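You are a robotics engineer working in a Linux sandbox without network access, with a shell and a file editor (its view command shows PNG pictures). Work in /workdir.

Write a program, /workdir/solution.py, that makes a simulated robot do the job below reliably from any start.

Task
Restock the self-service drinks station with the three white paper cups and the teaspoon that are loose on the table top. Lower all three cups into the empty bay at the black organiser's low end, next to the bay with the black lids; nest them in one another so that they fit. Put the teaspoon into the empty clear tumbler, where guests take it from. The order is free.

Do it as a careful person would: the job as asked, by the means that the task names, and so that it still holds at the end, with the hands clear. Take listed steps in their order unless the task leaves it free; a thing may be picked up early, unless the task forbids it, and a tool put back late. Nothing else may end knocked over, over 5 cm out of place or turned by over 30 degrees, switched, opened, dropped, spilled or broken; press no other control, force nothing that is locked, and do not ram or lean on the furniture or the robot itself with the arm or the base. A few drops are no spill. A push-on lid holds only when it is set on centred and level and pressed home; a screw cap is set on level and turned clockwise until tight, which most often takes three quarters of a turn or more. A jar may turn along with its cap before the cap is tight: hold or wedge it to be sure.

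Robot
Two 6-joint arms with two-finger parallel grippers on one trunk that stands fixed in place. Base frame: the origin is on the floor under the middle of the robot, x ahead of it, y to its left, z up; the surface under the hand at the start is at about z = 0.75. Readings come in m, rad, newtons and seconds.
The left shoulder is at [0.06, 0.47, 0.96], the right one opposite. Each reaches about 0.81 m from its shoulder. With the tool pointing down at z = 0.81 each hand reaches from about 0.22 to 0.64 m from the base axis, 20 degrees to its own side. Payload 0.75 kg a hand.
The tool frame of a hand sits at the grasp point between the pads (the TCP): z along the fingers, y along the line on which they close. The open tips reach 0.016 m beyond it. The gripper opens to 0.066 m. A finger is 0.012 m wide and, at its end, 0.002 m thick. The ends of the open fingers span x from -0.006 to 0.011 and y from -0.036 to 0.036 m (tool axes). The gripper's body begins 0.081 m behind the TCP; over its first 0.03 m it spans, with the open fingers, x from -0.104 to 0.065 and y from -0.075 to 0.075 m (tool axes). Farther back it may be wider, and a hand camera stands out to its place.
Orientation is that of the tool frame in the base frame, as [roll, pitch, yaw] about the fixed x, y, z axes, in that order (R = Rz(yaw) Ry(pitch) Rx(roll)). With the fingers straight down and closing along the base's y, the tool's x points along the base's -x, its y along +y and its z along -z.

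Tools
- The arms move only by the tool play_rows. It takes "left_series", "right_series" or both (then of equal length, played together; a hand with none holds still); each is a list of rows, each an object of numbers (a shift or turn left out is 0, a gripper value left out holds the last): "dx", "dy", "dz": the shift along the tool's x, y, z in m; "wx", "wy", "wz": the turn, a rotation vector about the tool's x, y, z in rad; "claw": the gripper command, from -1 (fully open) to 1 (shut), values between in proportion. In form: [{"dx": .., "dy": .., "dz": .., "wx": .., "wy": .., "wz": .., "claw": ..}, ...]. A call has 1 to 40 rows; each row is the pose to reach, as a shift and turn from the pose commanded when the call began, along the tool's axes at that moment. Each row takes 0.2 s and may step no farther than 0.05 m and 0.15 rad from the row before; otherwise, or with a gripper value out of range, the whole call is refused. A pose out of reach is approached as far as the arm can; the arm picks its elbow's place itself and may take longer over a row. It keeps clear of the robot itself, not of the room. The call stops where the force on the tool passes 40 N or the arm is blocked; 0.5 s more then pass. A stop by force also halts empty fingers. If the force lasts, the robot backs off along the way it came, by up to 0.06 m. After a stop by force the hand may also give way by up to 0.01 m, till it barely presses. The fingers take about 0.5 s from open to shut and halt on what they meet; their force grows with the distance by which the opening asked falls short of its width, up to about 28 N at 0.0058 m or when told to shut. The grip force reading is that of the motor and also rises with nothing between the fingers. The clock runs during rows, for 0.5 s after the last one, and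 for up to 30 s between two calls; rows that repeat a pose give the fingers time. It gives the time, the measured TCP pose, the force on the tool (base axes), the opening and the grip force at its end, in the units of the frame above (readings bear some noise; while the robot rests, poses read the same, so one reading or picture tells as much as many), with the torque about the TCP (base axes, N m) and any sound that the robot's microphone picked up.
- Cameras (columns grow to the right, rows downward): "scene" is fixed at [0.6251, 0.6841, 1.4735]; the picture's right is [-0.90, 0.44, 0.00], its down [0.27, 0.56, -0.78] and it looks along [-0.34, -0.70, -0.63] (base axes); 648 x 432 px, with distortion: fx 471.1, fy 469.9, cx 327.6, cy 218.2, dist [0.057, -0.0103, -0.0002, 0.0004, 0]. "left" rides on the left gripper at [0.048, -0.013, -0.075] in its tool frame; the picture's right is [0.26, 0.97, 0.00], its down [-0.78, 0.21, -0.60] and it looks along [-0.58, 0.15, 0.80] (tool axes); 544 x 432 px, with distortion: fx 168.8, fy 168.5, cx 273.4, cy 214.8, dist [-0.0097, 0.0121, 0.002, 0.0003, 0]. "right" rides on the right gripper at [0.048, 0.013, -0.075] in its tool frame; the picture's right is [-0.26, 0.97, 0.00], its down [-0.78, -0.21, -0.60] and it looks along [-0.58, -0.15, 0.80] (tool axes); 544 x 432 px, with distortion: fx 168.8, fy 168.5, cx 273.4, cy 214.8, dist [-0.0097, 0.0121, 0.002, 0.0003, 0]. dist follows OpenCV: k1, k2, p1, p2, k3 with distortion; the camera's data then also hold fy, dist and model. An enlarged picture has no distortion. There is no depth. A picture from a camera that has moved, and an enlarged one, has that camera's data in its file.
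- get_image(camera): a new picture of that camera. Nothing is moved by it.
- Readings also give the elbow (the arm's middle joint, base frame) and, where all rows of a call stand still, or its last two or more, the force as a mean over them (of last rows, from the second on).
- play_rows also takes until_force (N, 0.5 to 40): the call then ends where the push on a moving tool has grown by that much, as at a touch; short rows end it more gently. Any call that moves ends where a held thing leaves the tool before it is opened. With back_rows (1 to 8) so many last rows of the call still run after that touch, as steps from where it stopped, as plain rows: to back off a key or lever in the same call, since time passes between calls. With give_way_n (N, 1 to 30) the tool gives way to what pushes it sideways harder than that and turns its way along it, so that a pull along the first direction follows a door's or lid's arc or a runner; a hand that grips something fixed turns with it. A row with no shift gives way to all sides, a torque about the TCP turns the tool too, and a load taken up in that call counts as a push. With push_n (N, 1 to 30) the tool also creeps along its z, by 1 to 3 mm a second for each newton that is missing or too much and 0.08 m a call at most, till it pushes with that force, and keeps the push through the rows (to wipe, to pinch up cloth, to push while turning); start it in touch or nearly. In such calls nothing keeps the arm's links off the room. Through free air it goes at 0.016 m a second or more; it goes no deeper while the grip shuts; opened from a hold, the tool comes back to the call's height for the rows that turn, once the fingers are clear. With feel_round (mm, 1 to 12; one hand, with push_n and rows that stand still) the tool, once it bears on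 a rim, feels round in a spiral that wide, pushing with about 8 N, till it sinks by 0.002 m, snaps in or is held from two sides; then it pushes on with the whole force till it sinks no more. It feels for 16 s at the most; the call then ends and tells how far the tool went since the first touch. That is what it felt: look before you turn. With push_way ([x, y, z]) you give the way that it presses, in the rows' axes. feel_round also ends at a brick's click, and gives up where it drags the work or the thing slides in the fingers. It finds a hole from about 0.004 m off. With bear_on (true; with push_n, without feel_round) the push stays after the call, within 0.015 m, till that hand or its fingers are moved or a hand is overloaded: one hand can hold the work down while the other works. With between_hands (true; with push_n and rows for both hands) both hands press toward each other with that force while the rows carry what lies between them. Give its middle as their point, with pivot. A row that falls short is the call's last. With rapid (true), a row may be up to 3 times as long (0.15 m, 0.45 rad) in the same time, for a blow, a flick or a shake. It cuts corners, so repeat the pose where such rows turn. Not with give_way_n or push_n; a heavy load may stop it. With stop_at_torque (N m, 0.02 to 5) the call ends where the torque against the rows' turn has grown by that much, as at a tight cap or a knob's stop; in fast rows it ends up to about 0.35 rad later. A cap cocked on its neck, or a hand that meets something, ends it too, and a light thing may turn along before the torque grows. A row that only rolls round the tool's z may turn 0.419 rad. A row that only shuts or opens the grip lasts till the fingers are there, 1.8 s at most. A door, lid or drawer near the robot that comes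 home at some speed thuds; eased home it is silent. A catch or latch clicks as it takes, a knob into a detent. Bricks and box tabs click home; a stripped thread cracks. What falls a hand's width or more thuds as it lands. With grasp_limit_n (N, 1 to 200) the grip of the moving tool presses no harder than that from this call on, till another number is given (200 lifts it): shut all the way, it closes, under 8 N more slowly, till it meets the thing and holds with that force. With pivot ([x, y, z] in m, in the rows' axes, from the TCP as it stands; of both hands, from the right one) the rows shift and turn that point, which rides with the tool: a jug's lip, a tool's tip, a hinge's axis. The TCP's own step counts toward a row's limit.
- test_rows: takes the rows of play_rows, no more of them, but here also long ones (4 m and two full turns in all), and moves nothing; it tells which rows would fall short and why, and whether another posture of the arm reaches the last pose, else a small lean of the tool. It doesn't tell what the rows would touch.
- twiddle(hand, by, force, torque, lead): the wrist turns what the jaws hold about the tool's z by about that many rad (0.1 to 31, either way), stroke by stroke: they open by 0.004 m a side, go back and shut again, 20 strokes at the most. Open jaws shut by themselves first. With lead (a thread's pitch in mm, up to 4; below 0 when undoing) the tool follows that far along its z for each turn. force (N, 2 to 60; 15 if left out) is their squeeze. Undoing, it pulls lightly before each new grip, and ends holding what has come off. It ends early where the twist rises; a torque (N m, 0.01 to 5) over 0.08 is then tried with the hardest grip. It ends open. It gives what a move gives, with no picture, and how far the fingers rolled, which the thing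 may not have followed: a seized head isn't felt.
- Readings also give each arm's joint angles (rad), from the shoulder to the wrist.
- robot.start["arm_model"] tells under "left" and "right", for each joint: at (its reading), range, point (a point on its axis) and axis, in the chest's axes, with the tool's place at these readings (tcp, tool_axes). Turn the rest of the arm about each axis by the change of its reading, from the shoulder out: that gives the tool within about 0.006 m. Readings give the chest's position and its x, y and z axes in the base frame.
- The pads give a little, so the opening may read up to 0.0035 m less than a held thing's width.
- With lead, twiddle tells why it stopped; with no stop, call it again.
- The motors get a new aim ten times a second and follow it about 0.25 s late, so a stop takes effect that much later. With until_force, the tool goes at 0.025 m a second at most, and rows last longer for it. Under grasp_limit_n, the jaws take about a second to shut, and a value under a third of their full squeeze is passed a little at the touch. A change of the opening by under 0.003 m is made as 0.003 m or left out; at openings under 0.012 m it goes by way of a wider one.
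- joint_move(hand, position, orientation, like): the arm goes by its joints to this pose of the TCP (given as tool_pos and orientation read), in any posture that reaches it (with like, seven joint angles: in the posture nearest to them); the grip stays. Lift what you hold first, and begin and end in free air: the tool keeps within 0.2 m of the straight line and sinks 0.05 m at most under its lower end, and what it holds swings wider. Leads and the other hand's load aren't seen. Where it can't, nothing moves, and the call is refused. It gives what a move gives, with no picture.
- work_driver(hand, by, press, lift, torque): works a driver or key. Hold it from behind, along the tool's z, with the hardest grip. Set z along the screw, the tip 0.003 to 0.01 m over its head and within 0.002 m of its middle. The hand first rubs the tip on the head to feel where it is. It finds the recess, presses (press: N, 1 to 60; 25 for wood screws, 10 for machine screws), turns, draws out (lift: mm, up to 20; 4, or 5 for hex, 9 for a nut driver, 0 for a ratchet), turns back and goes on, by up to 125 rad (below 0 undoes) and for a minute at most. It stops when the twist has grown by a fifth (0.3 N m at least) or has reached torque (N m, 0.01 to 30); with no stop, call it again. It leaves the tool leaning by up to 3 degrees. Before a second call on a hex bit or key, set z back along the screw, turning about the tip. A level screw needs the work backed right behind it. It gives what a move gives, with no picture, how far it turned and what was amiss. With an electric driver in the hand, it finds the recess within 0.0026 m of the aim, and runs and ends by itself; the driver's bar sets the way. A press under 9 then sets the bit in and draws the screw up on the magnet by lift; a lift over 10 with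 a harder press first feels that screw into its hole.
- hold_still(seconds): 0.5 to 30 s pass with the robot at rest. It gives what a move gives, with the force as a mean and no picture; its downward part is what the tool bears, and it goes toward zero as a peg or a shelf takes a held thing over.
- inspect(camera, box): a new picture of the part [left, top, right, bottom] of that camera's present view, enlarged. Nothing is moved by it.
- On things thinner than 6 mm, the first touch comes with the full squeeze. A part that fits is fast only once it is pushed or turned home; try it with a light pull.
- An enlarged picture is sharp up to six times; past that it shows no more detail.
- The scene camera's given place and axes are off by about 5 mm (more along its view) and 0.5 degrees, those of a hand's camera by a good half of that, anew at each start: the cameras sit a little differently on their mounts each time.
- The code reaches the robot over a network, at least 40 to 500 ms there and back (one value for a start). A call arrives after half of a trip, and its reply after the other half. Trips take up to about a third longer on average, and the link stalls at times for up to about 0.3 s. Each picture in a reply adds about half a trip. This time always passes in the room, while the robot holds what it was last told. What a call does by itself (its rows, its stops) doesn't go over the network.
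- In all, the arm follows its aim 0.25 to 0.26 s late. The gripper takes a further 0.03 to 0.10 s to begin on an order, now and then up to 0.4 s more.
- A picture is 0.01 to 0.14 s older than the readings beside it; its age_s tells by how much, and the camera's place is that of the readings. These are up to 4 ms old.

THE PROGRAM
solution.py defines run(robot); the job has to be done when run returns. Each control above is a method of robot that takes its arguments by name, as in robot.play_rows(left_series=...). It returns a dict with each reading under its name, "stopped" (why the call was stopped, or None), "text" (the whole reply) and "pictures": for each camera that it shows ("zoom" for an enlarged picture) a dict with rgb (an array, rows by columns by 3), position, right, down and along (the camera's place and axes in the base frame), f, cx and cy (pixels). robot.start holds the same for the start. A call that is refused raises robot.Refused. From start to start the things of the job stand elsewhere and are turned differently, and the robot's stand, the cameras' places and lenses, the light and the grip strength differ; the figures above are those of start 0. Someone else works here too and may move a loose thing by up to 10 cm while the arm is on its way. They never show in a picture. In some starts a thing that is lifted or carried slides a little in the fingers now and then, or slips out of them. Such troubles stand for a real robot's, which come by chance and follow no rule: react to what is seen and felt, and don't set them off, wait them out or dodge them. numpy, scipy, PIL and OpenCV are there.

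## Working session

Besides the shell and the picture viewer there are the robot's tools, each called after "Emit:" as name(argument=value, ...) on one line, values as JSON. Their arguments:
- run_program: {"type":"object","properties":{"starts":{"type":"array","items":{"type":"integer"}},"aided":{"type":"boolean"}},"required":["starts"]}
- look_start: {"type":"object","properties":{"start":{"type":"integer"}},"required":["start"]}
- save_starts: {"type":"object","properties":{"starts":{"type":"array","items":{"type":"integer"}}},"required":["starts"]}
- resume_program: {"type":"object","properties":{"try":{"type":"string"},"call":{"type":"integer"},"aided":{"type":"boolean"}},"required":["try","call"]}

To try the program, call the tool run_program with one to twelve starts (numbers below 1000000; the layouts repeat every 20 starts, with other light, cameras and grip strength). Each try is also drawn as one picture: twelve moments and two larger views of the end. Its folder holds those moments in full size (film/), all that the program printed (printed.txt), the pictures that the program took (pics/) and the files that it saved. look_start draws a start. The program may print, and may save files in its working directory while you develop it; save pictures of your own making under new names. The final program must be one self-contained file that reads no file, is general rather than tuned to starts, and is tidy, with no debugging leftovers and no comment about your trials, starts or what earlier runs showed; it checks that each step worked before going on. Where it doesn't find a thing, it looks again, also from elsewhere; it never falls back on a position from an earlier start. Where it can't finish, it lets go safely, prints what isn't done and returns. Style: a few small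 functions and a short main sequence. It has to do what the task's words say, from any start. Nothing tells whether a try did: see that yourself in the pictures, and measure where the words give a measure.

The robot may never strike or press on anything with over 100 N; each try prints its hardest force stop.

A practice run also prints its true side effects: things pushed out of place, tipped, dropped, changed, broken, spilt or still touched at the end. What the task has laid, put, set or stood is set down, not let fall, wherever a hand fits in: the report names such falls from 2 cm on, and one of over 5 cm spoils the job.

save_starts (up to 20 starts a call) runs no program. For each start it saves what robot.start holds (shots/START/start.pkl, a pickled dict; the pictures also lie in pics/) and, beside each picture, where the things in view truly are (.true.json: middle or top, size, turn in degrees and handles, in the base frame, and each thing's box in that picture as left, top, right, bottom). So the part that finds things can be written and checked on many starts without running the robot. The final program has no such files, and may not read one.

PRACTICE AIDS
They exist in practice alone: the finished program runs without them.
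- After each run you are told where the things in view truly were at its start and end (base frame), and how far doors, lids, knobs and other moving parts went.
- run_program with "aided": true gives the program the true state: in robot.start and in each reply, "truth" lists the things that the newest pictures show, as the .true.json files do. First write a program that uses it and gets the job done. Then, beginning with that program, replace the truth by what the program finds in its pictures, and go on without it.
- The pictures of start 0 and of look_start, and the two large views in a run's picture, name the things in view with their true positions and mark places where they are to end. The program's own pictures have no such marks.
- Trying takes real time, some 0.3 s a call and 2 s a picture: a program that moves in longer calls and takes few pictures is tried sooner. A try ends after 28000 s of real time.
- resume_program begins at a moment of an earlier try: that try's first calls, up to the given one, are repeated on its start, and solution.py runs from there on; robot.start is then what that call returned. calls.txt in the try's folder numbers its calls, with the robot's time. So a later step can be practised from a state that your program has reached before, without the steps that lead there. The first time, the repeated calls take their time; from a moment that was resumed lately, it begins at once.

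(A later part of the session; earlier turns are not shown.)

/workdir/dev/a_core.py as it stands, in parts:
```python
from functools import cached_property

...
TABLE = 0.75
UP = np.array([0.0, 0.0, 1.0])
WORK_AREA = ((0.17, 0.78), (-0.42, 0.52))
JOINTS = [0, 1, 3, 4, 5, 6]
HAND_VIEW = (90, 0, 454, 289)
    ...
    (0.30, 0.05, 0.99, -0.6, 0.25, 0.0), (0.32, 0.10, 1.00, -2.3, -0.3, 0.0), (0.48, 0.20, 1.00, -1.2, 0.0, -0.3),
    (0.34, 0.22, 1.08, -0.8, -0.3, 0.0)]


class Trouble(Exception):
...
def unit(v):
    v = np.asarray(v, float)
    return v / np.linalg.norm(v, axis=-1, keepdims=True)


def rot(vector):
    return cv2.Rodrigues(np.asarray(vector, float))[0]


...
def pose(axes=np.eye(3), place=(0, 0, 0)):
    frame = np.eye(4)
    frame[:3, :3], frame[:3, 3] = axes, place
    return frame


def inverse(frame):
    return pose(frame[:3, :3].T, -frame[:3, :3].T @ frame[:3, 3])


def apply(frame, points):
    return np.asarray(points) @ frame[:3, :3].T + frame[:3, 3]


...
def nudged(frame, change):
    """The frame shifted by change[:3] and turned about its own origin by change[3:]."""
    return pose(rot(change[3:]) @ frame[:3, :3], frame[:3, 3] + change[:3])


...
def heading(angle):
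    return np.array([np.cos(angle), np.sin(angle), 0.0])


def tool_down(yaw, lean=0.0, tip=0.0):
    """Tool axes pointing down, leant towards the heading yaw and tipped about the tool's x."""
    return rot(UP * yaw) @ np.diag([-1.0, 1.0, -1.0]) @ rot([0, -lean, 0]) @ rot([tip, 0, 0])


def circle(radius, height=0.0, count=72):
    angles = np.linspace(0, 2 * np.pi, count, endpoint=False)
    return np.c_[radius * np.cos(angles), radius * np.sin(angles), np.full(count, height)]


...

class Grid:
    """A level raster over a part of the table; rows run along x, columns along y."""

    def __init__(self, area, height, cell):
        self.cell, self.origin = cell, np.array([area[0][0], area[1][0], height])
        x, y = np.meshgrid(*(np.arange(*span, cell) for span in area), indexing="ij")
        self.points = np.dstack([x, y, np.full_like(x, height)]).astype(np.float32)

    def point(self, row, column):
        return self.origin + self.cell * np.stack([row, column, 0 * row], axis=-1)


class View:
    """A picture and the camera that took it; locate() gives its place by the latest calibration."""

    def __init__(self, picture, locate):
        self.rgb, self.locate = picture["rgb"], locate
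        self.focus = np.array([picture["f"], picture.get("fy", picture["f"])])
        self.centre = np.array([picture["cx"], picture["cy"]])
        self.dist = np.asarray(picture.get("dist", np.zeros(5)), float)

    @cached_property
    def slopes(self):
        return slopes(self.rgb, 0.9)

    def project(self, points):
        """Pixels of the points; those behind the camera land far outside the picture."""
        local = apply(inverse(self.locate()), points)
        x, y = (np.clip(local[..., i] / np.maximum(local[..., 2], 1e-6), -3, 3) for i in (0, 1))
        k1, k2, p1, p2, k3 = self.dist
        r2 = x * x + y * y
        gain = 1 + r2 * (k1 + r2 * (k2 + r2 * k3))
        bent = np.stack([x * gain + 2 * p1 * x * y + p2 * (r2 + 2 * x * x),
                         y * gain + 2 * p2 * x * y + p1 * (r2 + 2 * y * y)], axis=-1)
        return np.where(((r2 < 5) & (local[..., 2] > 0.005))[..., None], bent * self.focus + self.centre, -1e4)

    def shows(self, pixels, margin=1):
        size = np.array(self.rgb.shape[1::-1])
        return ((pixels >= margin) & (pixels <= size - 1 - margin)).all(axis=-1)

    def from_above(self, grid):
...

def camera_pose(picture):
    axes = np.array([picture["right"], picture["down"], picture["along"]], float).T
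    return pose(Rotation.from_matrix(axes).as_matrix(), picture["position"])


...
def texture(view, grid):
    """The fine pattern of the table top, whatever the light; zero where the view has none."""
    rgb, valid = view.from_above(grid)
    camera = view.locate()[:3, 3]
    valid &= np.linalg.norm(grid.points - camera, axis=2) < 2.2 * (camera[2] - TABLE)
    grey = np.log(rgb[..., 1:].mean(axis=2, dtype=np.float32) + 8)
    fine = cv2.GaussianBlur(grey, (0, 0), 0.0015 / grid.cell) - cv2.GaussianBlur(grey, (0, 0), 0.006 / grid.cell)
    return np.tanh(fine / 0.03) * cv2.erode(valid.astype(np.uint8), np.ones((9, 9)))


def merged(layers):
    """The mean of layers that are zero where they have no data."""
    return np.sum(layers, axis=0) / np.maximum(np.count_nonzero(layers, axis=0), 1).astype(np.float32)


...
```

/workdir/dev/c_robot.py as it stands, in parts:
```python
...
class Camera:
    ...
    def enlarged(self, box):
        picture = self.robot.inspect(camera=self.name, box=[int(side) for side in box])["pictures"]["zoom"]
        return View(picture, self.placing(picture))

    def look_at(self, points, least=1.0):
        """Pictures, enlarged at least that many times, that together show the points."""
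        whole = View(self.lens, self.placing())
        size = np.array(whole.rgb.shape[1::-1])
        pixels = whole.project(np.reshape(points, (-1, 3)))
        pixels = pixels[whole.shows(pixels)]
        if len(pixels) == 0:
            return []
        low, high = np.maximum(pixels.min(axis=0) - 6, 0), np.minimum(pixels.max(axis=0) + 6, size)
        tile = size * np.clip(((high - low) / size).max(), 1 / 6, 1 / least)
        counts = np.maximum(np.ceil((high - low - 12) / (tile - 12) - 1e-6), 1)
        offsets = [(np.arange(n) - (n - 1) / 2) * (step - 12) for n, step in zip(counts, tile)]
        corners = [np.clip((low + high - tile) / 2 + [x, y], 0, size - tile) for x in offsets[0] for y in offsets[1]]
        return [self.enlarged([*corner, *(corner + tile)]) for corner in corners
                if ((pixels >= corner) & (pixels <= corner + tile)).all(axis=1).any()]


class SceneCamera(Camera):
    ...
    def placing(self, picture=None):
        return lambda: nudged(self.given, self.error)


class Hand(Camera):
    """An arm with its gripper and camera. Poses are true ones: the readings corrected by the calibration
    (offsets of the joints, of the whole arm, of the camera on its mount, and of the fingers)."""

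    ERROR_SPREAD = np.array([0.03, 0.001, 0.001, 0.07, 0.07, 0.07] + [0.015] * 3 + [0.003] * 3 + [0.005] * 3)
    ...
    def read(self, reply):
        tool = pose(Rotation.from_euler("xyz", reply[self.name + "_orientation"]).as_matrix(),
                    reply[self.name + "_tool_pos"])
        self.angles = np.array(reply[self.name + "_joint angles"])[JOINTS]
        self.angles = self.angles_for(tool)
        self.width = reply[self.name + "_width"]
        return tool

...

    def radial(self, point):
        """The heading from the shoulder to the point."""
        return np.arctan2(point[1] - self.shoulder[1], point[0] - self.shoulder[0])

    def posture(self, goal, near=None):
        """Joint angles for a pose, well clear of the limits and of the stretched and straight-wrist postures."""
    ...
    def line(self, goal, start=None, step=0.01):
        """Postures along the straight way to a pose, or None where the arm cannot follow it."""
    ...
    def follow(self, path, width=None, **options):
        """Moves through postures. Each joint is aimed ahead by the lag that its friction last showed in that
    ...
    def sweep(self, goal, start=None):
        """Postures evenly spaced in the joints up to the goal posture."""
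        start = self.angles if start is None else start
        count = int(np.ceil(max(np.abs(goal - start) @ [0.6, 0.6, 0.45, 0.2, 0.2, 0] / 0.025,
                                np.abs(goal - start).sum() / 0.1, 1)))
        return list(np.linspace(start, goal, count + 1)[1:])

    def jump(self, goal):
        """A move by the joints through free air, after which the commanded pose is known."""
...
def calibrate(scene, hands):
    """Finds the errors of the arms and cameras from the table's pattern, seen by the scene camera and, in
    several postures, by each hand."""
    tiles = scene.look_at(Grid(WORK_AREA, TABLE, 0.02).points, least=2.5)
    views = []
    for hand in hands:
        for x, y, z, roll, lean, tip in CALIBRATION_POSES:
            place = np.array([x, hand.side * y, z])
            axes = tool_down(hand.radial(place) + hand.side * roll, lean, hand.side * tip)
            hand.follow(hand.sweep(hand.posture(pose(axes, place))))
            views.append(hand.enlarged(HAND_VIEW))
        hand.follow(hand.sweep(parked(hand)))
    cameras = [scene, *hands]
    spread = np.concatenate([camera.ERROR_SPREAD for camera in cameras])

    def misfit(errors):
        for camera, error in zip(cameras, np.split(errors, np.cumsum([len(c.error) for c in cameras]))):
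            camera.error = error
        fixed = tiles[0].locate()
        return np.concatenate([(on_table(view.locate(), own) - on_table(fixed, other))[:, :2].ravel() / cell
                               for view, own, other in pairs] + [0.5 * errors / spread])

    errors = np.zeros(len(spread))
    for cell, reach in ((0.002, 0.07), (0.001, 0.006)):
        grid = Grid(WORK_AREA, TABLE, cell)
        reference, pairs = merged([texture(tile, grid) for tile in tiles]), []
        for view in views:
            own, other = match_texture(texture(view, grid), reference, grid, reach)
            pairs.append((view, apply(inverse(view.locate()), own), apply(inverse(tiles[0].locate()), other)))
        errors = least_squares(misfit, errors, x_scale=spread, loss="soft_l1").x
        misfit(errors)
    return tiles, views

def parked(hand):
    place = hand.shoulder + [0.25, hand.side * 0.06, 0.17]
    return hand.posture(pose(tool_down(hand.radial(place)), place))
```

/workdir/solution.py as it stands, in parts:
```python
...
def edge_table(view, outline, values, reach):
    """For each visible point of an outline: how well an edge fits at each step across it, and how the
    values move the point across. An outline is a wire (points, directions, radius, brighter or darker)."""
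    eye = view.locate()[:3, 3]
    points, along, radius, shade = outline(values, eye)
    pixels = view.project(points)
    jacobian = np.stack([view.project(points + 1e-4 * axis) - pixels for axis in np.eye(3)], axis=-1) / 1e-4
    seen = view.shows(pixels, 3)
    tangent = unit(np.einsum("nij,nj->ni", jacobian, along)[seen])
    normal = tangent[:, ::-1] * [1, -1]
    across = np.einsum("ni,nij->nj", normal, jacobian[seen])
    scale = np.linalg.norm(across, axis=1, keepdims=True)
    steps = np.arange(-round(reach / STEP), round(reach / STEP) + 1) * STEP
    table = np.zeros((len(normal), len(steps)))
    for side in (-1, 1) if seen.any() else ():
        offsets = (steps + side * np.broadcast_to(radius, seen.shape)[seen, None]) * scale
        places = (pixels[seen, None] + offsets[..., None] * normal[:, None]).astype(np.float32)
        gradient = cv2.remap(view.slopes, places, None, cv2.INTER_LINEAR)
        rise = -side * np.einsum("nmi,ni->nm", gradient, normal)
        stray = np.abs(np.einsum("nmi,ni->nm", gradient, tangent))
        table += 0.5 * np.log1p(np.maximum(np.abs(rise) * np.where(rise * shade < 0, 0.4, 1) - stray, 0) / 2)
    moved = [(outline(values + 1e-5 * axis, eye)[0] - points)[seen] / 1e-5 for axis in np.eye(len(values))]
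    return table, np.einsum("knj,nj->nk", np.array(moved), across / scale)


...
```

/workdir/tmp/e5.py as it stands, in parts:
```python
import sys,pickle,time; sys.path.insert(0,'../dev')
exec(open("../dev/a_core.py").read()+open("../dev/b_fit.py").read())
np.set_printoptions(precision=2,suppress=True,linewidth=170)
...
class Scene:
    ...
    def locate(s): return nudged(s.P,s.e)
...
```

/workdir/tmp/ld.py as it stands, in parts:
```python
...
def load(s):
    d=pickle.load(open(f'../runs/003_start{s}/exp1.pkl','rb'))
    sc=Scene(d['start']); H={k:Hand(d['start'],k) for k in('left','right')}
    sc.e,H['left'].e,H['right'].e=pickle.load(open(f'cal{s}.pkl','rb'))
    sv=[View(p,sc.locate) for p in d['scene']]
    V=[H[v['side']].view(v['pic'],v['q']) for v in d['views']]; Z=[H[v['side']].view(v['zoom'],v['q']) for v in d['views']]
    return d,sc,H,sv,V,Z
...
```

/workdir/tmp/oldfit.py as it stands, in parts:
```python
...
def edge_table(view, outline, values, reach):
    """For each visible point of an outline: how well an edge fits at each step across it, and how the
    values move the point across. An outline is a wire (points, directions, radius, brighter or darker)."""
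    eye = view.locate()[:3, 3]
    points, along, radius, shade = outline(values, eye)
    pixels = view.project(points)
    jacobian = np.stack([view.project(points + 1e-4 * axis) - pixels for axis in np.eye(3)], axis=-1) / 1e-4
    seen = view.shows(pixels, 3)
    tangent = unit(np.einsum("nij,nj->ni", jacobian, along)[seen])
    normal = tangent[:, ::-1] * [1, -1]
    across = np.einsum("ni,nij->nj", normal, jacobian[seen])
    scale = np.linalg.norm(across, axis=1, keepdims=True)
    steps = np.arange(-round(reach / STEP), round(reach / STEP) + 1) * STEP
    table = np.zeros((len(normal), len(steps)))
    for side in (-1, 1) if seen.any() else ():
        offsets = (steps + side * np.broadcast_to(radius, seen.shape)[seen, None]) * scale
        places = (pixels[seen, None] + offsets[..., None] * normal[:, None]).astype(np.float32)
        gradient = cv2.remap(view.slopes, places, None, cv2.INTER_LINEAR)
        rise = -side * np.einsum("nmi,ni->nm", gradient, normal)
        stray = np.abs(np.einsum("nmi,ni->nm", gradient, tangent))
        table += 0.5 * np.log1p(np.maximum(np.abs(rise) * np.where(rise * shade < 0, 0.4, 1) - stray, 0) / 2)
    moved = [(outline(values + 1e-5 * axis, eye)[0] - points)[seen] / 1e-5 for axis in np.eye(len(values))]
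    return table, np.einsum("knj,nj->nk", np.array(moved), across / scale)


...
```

```bash
cd /workdir/tmp && sed -i 's/np.where(rise \* shade < 0/np.where(rise * np.broadcast_to(shade, seen.shape)[seen, None] < 0/' oldfit.py && python f6.py
```

```text
hover 0.0012 [  0.08   0.05   0.32   0.99   3.03  43.51  44.01  28.83 129.23] [0.87 0.98] 1.43
hover 0.0015 [ -0.01   0.11   0.05  -0.47   2.33  43.55  43.92  28.81 129.05] [0.8  0.98] 1.22
hover 0.0018 [ -0.19   0.    -0.21   0.18   0.81  43.62  43.84  28.83 128.78] [0.72 0.92] 0.98
shut 0.0012 [ -0.63  -1.83  -2.04  -3.35  -4.51  43.35  43.93  28.86 128.93] [0.66 0.89] 1.17
shut 0.0015 [ -0.72  -1.88  -2.23  -3.04  -5.32  43.46  43.88  28.88 128.74] [0.57 0.87] 1.13
shut 0.0018 [ -0.78  -1.84  -2.55  -3.55  -5.88  43.5   43.83  28.88 128.43] [0.58 0.83] 0.97
lifted 0.0012 [ -0.84  -2.28  -1.8   -5.07   2.03  43.43  43.98  28.8  129.09] [0.63 0.89] 1.08
lifted 0.0015 [ -0.95  -2.3   -2.07  -5.07   1.07  43.48  43.91  28.79 128.84] [0.53 0.86] 1.02
lifted 0.0018 [ -0.92  -2.22  -2.58  -5.7    0.77  43.43  43.84  28.86 128.23] [0.5  0.82] 0.85
above 0.0012 [  0.21  -0.09   0.02 -10.42   8.38  43.5   43.87  29.17 129.25] [0.72 0.87] 1.26
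above 0.0015 [  0.06  -0.18  -0.12  -9.49   6.65  43.6   43.84  29.21 129.11] [0.71 0.87] 1.24
above 0.0018 [  0.23  -0.16  -1.09 -10.15   8.29  43.54  43.81  29.14 128.28] [0.6  0.83] 1.12
down 0.0012 [ -0.01  -0.28   0.74 -10.41  -2.49  43.54  43.95  28.99 128.74] [0.71 0.75] 1.66
down 0.0015 [  0.03  -0.3    0.23 -10.11  -1.72  43.57  43.94  28.94 128.32] [0.73 0.75] 1.68
down 0.0018 [  0.06  -0.32  -0.19  -9.92  -2.04  43.52  43.94  28.95 128.01] [0.73 0.75] 1.58
left 0.0012 [  0.13   0.02   0.22  -6.29   2.26  43.43  44.13  28.96 128.37] [0.91 0.86] 1.93
left 0.0015 [  0.08  -0.03  -0.02  -5.69   1.36  43.5   44.08  29.03 127.89] [0.9  0.86] 2.01
left 0.0018 [  0.11  -0.12  -0.55  -5.19   1.97  43.54  44.03  29.   127.37] [0.88 0.86] 1.73
hover 0.0012 [  0.2   -0.01   0.41  -0.29   1.74  43.54  44.04  28.78 128.71] [0.88 0.89] 1.49
hover 0.0015 [  0.08   0.04   0.15  -0.93   0.75  43.61  44.01  28.77 128.52] [0.88 0.87] 1.4
hover 0.0018 [  0.    -0.12  -0.39   0.22   0.09  43.56  43.89  28.75 128.06] [0.8  0.79] 1.24
shut 0.0012 [  0.19  -0.02   0.61   1.61  -4.4   43.52  44.15  28.62 127.23] [0.65 0.86] 1.17
shut 0.0015 [  0.03  -0.21   0.15  -5.88  -2.81  43.55  43.91  28.81 128.4 ] [0.55 0.83] 1.1
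shut 0.0018 [ -0.01  -0.22  -0.32  -5.73  -3.24  43.44  43.86  28.81 127.94] [0.55 0.8 ] 0.93
lifted 0.0012 [  0.15  -0.07   0.5   -3.37  -1.3   43.46  43.9   28.97 128.36] [0.59 0.7 ] 0.99
lifted 0.0015 [  0.07  -0.12   0.16  -3.3   -2.01  43.53  43.86  28.97 128.05] [0.58 0.7 ] 1.0
lifted 0.0018 [  0.02  -0.13  -0.19  -3.3   -2.61  43.58  43.82  28.98 127.69] [0.55 0.7 ] 0.87
```

```bash
cd /workdir && cp -r dev tmp/dev_v1 && python - <<'EOF'
s=open('dev/a_core.py').read()
a=s.index('class Grid:'); b=s.index('def camera_pose')
s=s[:a]+'''class Grid:
    """A level raster over the work area; rows run along x, columns along y."""

    def __init__(self, height, cell):
        self.cell, self.origin = cell, np.array([WORK_AREA[0][0], WORK_AREA[1][0], height])
        self.x, self.y = (np.arange(*span, cell) for span in WORK_AREA)

    def point(self, row, column):
        return self.origin + self.cell * np.stack([row, column, 0 * row], axis=-1)


class View:
    """A picture and the camera that took it; locate() gives its place by the latest calibration."""

    def __init__(self, picture, locate):
        self.locate, self.size = locate, np.array(picture["rgb"].shape[1::-1])
        self.lens = np.array([[picture["f"], 0, picture["cx"]], [0, picture["f"], picture["cy"]], [0, 0, 1]])
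        self.grey = np.sqrt(picture["rgb"].astype(np.float32) @ np.float32([0.2, 0.35, 0.45]) + 10)

    @property
    def eye(self):
        return self.locate()[:3, 3]

    @cached_property
    def slopes(self):
        """The brightness gradient, in units of its noise."""
        smooth = cv2.GaussianBlur(self.grey, (0, 0), 0.9)
        gradient = np.dstack([cv2.Sobel(smooth, -1, 1, 0), cv2.Sobel(smooth, -1, 0, 1)])
        return gradient / max(np.median(np.linalg.norm(gradient, axis=2)), 0.05)

    def project(self, points):
        """Pixels of the points; those behind the camera land far outside the picture."""
        rays = apply(inverse(self.locate()), points) @ self.lens.T
        return np.where(rays[:, 2:] > 0.005, rays[:, :2] / np.maximum(rays[:, 2:], 0.005), -1e4)

    def shows(self, pixels, margin=1):
        return ((pixels >= margin) & (pixels <= self.size - 1 - margin)).all(axis=-1)

    def from_above(self, grid):
        """The picture redrawn on the grid, and where that is valid and not too oblique."""
        camera, eye = self.locate(), self.eye
        plane = np.c_[[0, grid.cell, 0], [grid.cell, 0, 0], grid.origin - eye]
        drawn = cv2.warpPerspective(self.grey, self.lens @ camera[:3, :3].T @ plane, (len(grid.y), len(grid.x)),
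                                    flags=cv2.INTER_LINEAR | cv2.WARP_INVERSE_MAP, borderValue=-1e4)
        near = np.hypot(grid.x[:, None] - eye[0], grid.y - eye[1]) < 2 * (eye[2] - grid.origin[2])
        return np.maximum(drawn, 3), cv2.erode(((drawn > 0) & near).astype(np.uint8), np.ones((9, 9)))


'''+s[b:]
a=s.index('    rgb, valid = view.from_above(grid)'); b=s.index('def merged')
s=s[:a]+'''    grey, valid = view.from_above(grid)
    sharp, soft = (cv2.GaussianBlur(np.log(grey), (0, 0), blur / grid.cell) for blur in (0.0015, 0.006))
    return np.tanh((sharp - soft) / 0.015) * valid


'''+s[b:]
s=s.replace('WORK_AREA = ((0.17, 0.78), (-0.42, 0.52))','WORK_AREA = ((0.15, 0.90), (-0.44, 0.56))')
s=s.replace('''    (0.34, 0.22, 1.08, -0.8, -0.3, 0.0)]
''','''    (0.34, 0.22, 1.08, -0.8, -0.3, 0.0)]
SURVEY_POSES = [(0.30, 0.28, 1.07, -0.1), (0.42, 0.26, 1.07, 0.0), (0.50, 0.20, 1.07, 0.3), (0.34, 0.08, 1.05, 0.0)]
''')
open('dev/a_core.py','w').write(s)

s=open('dev/c_robot.py').read()
s=s.replace('''        size = np.array(whole.rgb.shape[1::-1])
        pixels = whole.project(np.reshape(points, (-1, 3)))
''','''        size, pixels, centre = whole.size, whole.project(points), whole.lens[:2, 2]
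        spread = (((pixels - centre) / self.lens["f"]) ** 2).sum(axis=1, keepdims=True)
        pixels = centre + (pixels - centre) * (1 + self.lens["dist"][0] * np.minimum(spread, 1))
''')
s=s.replace('scene.look_at(Grid(WORK_AREA, TABLE, 0.02).points, least=2.5)','scene.tiles()')
s=s.replace('grid = Grid(WORK_AREA, TABLE, cell)','grid = Grid(TABLE, cell)')
s=s.replace('''        return lambda: nudged(self.given, self.error)
''','''        return lambda: nudged(self.given, self.error)

    def tiles(self):
        """Enlarged pictures that cover the work area."""
        grid = Grid(TABLE + 0.05, 0.02)
        return self.look_at(grid.point(*np.indices((len(grid.x), len(grid.y))).reshape(2, -1)), least=2.5)
''')
s=s.replace('hand.shoulder + [0.25, hand.side * 0.06, 0.17]','hand.shoulder + [0.15, hand.side * 0.22, 0.17]')
s=s.replace('''        misfit(errors)
    return tiles, views
''','''        misfit(errors)
    for hand in hands:
        hand.find_fingers()
''')
s=s.replace('''            views.append(hand.enlarged(HAND_VIEW))
''','''            views.append(hand.enlarged(HAND_VIEW))
''')
open('dev/c_robot.py','w').write(s)
EOF
cat > dev/b_fit.py <<'EOF'


# ---------------------------------------------------------------- finding outlines in pictures
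#
# A shape is a function of the eye's place in the thing's own frame. It gives the outline seen from there,
# as rows of: point, direction, half width (of a band; 0 for an edge), shade (1 light band, -1 dark, 0 either).

STEP = 0.0002


def wire(path, half_width=0.0, shade=0, gap=0.004):
    """Outline rows along a broken line."""
    rows = []
    for start, end in zip(np.array(path[:-1], float), np.array(path[1:], float)):
        count = max(1, round(np.linalg.norm(end - start) / gap))
        rows += [[*(start + (i + 0.5) / count * (end - start)), *unit(end - start), half_width, shade]
                 for i in range(count)]
    return np.array(rows)


def carried(frame, outline):
    return np.c_[apply(frame, outline[:, :3]), outline[:, 3:6] @ frame[:3, :3].T, outline[:, 6:]]


def edge_table(view, shape, frame, reach):
    """Which points of the outline are in view; for those, how well an edge fits at each step across the
    outline, and how a shift and turn of the thing move them across it."""
    outline = carried(frame, shape(apply(inverse(frame), view.eye)))
    seen = view.shows(view.project(outline[:, :3]), 3)
    points, along, half_width, shade = np.split(outline[seen], [3, 6, 7], axis=1)
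    pixels = view.project(points)
    jacobian = np.stack([view.project(points + 1e-4 * axis) - pixels for axis in np.eye(3)], axis=-1) / 1e-4
    tangent = unit(np.einsum("nij,nj->ni", jacobian, along))
    normal = tangent[:, ::-1] * [1, -1]
    across = np.einsum("ni,nij->nj", normal, jacobian)
    scale = np.linalg.norm(across, axis=1, keepdims=True)
    steps = np.arange(-round(reach / STEP), round(reach / STEP) + 1) * STEP
    table = np.zeros((len(points), len(steps)))
    for side in (-1, 1) if seen.any() else ():
        places = pixels[:, None] + ((steps + side * half_width) * scale)[..., None] * normal[:, None]
        gradient = cv2.remap(view.slopes, places.astype(np.float32), None, cv2.INTER_LINEAR)
        rise = -side * np.einsum("nmi,ni->nm", gradient, normal)
        stray = np.abs(np.einsum("nmi,ni->nm", gradient, tangent))
        table += 0.5 * np.log1p(np.maximum(np.abs(rise) * np.where(rise * shade < 0, 0.4, 1) - stray, 0) / 2)
    across = across / scale @ frame[:3, :3]
    return seen, table, np.c_[across, np.cross(apply(inverse(frame), points), across)]


def best_change(table, slope, spread):
    """The shift and turn that put most of the outline on edges, by a narrowing random search."""
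    random = np.random.default_rng(0)
    mean, scatter = np.zeros(6), np.eye(6)
    rows, last = np.arange(len(table)), table.shape[1] - 1
    for _ in range(6 + 2 * np.count_nonzero(spread)):
        trials = random.multivariate_normal(mean, scatter, 400)
        places = (trials * spread) @ slope.T / STEP + last / 2
        soft = gaussian_filter1d(table, max(0.12 * places.std(axis=0).mean(), 0.5), axis=1, mode="nearest")
        low = np.clip(places.astype(int), 0, last - 1)
        part = np.clip(places - low, 0, 1)
        score = (soft[rows, low] * (1 - part) + soft[rows, low + 1] * part).sum(axis=1)
        best = trials[np.argsort(score - 0.2 * (trials ** 2).sum(axis=1))[-30:]]
        mean, scatter = best.mean(axis=0), 0.15 * scatter + np.cov(best.T)
    return mean * spread


def fit(views, shape, frame, spread, reach=0.012):
    """The pose near the frame at which the shape fits the pictures best. The spread tells how far it may
    shift along and turn about its own axes."""
    for share in (1, 0.3) if views else ():
        _, table, slope = map(np.concatenate, zip(*(edge_table(view, shape, frame, share * reach) for view in views)))
        if len(table) >= 12:
            frame = frame @ nudged(np.eye(4), best_change(table, slope, share * np.array(spread)))
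    return frame


def support(views, shape, frame, reach=0.0006):
    """The share of the outline that lies on clear edges, for each viewpoint, best first."""
    hits = {}
    for view in views:
        seen, table, _ = edge_table(view, shape, frame, reach)
        seen[seen] = table.max(axis=1) > 0.8
        hits[tuple(view.eye)] = hits.get(tuple(view.eye), False) | seen
    return np.array(sorted([hit.mean() for hit in hits.values()] + [0, 0], reverse=True))


def edge_maps(views, height, cell, directions):
    """How clearly the views together show an edge of each direction at each cell of a level plane."""
    grid, field, count = Grid(height, cell / 2), 0, 0
    for view in views:
        grey, valid = view.from_above(grid)
        grey = cv2.GaussianBlur(grey, (0, 0), 0.8)
        gradient = cv2.Sobel(grey, -1, 0, 1) + 1j * cv2.Sobel(grey, -1, 1, 0)
        field, count = field - valid * gradient ** 2 / (np.abs(gradient) ** 2 + 0.5), count + valid
    field = field / np.sqrt(count + np.float32(1))
    real, imaginary = (cv2.GaussianBlur(part, (0, 0), 1.5)[::2, ::2] for part in (field.real, field.imag))
    return [np.maximum(real * float(np.cos(angle)) + imaginary * float(np.sin(angle)), 0)
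            for angle in np.arange(directions) * 2 * np.pi / directions]


def search(views, shape, height, turns, cell, count):
    """Level poses at that height, anywhere in the work area, at which the shape may be; likeliest first."""
    outline, directions = shape(UP), 12
    outline = outline[np.abs(outline[:, 5]) < 0.5]
    layers = np.round(outline[:, 2] / (2 * cell)).astype(int)
    pad = int(np.linalg.norm(outline[:, :2], axis=1).max() / cell) + 2
    maps = {layer: np.pad(edge_maps(views, height + 2 * cell * layer, cell, directions),
                          [(0, 0), (pad, pad), (pad, pad)]) for layer in set(layers)}
    rows, columns = np.array(maps[layers[0]].shape[1:]) - 2 * pad
    best, best_yaw = np.zeros((2, rows, columns))
    for yaw in np.arange(turns) * 2 * np.pi / turns:
        turned, score = carried(pose(rot(UP * yaw)), outline), np.zeros((rows, columns), np.float32)
        ways = np.round(np.arctan2(turned[:, 4], turned[:, 3]) / np.pi * directions).astype(int) % directions
        for layer, way, (i, j) in zip(layers, ways, np.round(turned[:, :2] / cell).astype(int) + pad):
            score += maps[layer][way, i:i + rows, j:j + columns]
        best_yaw[score > best], best = yaw, np.maximum(score, best)
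    peaks = np.argwhere(best == cv2.dilate(best, np.ones((9, 9))))
    peaks = peaks[np.argsort(-best[tuple(peaks.T)])[:count]]
    return [pose(rot(UP * best_yaw[i, j]), Grid(height, cell).point(i, j)) for i, j in peaks]
EOF
cat > dev/b_shapes.py <<'EOF'


# ---------------------------------------------------------------- the shapes of the things

CUP_RIM, CUP_BASE, CUP_HEIGHT, NEST_STEP = 0.0435, 0.0288, 0.129, 0.016
CUP_TAPER = (CUP_RIM + 0.0005 - CUP_BASE) / CUP_HEIGHT
CUP_ON_SIDE = pose(rot([0, np.pi / 2 - 0.125, 0]), [0, 0, 0.0445])
TUMBLER_RIM, TUMBLER_HEIGHT, TUMBLER_FLOOR = 0.039, 0.091, 0.010
BAYS, BAY_FLOOR = np.array([[0.055, 0.056, 0.0], [0.055, -0.070, 0.0]]), 0.003
SPOON_TIP = np.array([0.069, 0.0, 0.010])


def ring(radius, half_width, shade):
    """The shape of a round rim about the origin."""
    outline = wire(circle(radius, 73), half_width, shade, gap=1)
    return lambda eye: outline


cup_rim, tumbler_rim, lid_rim = ring(CUP_RIM, 0.0012, 1), ring(TUMBLER_RIM, 0.0011, -1), ring(0.0475, 0, 0)


def cup(eye):
    """A cup with its origin in the middle of its rim: the rim and, seen from outside, the sides and the foot."""
    top = CUP_BASE + CUP_TAPER * CUP_HEIGHT
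    cosine = (top + CUP_TAPER * eye[2]) / max(np.hypot(eye[0], eye[1]), 1e-6)
    if abs(cosine) > 0.95:
        return cup_rim(eye)
    angles = np.arctan2(eye[1], eye[0]) + np.linspace(-1, 1, 17) * np.arccos(cosine)
    foot = [CUP_BASE * heading(angle) - CUP_HEIGHT * UP for angle in angles]
    first, last = ((top - 0.01 * CUP_TAPER) * heading(angle) - 0.01 * UP for angle in angles[[0, -1]])
    return np.r_[cup_rim(eye), wire([first, *foot, last], gap=0.006)]


def fallen_cup(eye):
    """A cup on its side, with the origin on the table under its mouth and x out of the mouth."""
    return carried(CUP_ON_SIDE, cup(apply(inverse(CUP_ON_SIDE), eye)))


def spoon_outline():
    """The teaspoon as it lies, with the origin on the table under its middle and x towards the bowl."""
    handle = np.array([[-0.070, 0.0025, 0.0025], [-0.066, 0.0046, 0.0020], [-0.060, 0.0046, 0.0012],
                       [-0.050, 0.0045, 0.0017], [-0.035, 0.0039, 0.0038], [-0.020, 0.0033, 0.0070],
                       [0.000, 0.0026, 0.0106], [0.018, 0.0021, 0.0142]])
    bowl = [[0.047 + 0.0223 * np.cos(a), 0.0145 * np.sin(a), 0.010] for a in np.linspace(-2.75, 2.75, 29)]
    return np.r_[wire([*handle[::-1], *handle * [1, -1, 1]]), wire(bowl)]


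def organiser_outline():
    """The organiser's upper edge, with the origin on the table under the middle of its low end."""
    side = np.array([[0.0, 0.1275, 0.050], [0.181, 0.1275, 0.133], [0.290, 0.1275, 0.133]])
    return wire([*side, *side[::-1] * [1, -1, 1], side[0]], gap=0.01)


def finger_outline():
    """The edges of the open fingers that the hand's own camera sees, in the tool's frame."""
    inner = np.array([[-0.0139, 0.0364, -0.019], [-0.0012, 0.033, 0.016], [0.0085, 0.033, 0.016]])
    outer = np.array([[0.0085, 0.0341, 0.016], [0.0153, 0.0498, -0.019]])
    return np.concatenate([wire(edge * [1, side, 1], gap=0.002) for edge in (inner, outer) for side in (-1, 1)])


def fixed(outline):
    return lambda eye: outline


spoon, organiser, fingers = fixed(spoon_outline()), fixed(organiser_outline()), fixed(finger_outline())
EOF
python - <<'EOF'
s=open('/workdir/dev/a_core.py').read()
s=s.replace('''def circle(radius, height=0.0, count=72):
    angles = np.linspace(0, 2 * np.pi, count, endpoint=False)
''','''def circle(radius, count=25, height=0.0):
    angles = np.linspace(0, 2 * np.pi, count)
''')
open('/workdir/dev/a_core.py','w').write(s)
s=open('/workdir/dev/c_robot.py').read()
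s=s.replace('''    for hand in hands:
        hand.find_fingers()
''','''    for hand, own in zip(hands, np.split(np.array(views), len(hands))):
        hand.find_fingers(own)
''')
s=s.replace('''    def radial(self, point):''','''    def find_fingers(self, views):
        """Finds where the fingers truly are from pictures of this hand's camera."""
        views = [copy(view) for view in views]
        for view in views:
            view.locate = lambda: nudged(self.mount, self.error[9:])
        self.finger_offset = fit(views, fingers, np.eye(4), [0.002] * 3 + [0] * 3, reach=0.008)[:3, 3]

    def radial(self, point):''')
open('/workdir/dev/c_robot.py','w').write(s)
s=open('/workdir/dev/a_core.py').read()
s=s.replace('from functools import cached_property','from copy import copy\nfrom functools import cached_property')
open('/workdir/dev/a_core.py','w').write(s)
EOF
cat > dev/exp4.py <<'EOF'


def run(robot):
    import pickle
    _init = View.__init__
    def init(self, picture, locate):
        _init(self, picture, locate); self.picture = picture
    View.__init__ = init
    def dump(v): return dict(jpg=cv2.imencode('.png', v.picture['rgb'])[1], f=v.picture['f'], cx=v.picture['cx'], cy=v.picture['cy'], cam=v.locate())
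    scene, hands = SceneCamera(robot), [Hand(robot, "left"), Hand(robot, "right")]
    for hand in hands:
        hand.jump(parked(hand))
    calibrate(scene, hands)
    for c in (scene, *hands): print(c.name, np.round(c.error * 1000, 1).tolist(), np.round(getattr(c, 'finger_offset', 0) * 1000, 1))
    views = []
    for hand in hands:
        for x, y, z, lean in SURVEY_POSES:
            hand.follow(hand.sweep(hand.posture(pose(tool_down(0, lean), [x, hand.side * y, z]))))
            views.append(hand.enlarged(HAND_VIEW))
        hand.follow(hand.sweep(parked(hand)))
    views += scene.tiles()
    pickle.dump([dump(v) for v in views], open('survey0.pkl', 'wb'))
EOF
cat dev/a_core.py dev/b_fit.py dev/b_shapes.py dev/c_robot.py dev/exp4.py > solution.py; python - <<'EOF'
import sys; sys.path.insert(0,'/workdir')
from solution import *
import pickle
class R: start=pickle.load(open('/workdir/shots/0/start.pkl','rb'))
for n in('left','right'):
    h=Hand(R,n); print(parked(h))
    for x,y,z,lean in SURVEY_POSES: print(h.posture(pose(tool_down(0, lean), [x, h.side * y, z])))
EOF
df -h /workdir | tail -1
```

```text
[-9.72574333e-01 -2.82652396e-01  1.63507588e+00 -2.73212328e-05
  1.78999097e+00 -8.35236360e-04]
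[ 0.63098558 -0.12403181  1.68244136  0.05964767  1.66451493  0.63352024]
[5.27877637e-01 2.00322815e-01 1.27817919e+00 3.79555976e-04
 1.66380062e+00 5.27281216e-01]
[ 0.61637245  0.39611124  1.0169823  -0.17194636  1.48326419  0.60965197]
[9.48013982e-01 4.47605807e-01 9.72156181e-01 6.31626520e-04
 1.72231350e+00 9.47477156e-01]
[-9.72570899e-01 -2.82853456e-01  1.63517628e+00  3.64746784e-05
  1.79001199e+00 -1.02067791e-03]
[ 0.63121482 -0.12417961  1.68248067  0.05970597  1.66454756  0.63355015]
[5.28071438e-01 2.00092724e-01 1.27844128e+00 4.35251182e-04
 1.66369545e+00 5.27276513e-01]
[ 0.6165596   0.3958004   1.0174834  -0.17190114  1.48301178  0.60968238]
[9.48208978e-01 4.47351277e-01 9.72536925e-01 6.87830827e-04
 1.72212056e+00 9.47477338e-01]
/dev/vda        252G  1.8G   80G   3% /
```

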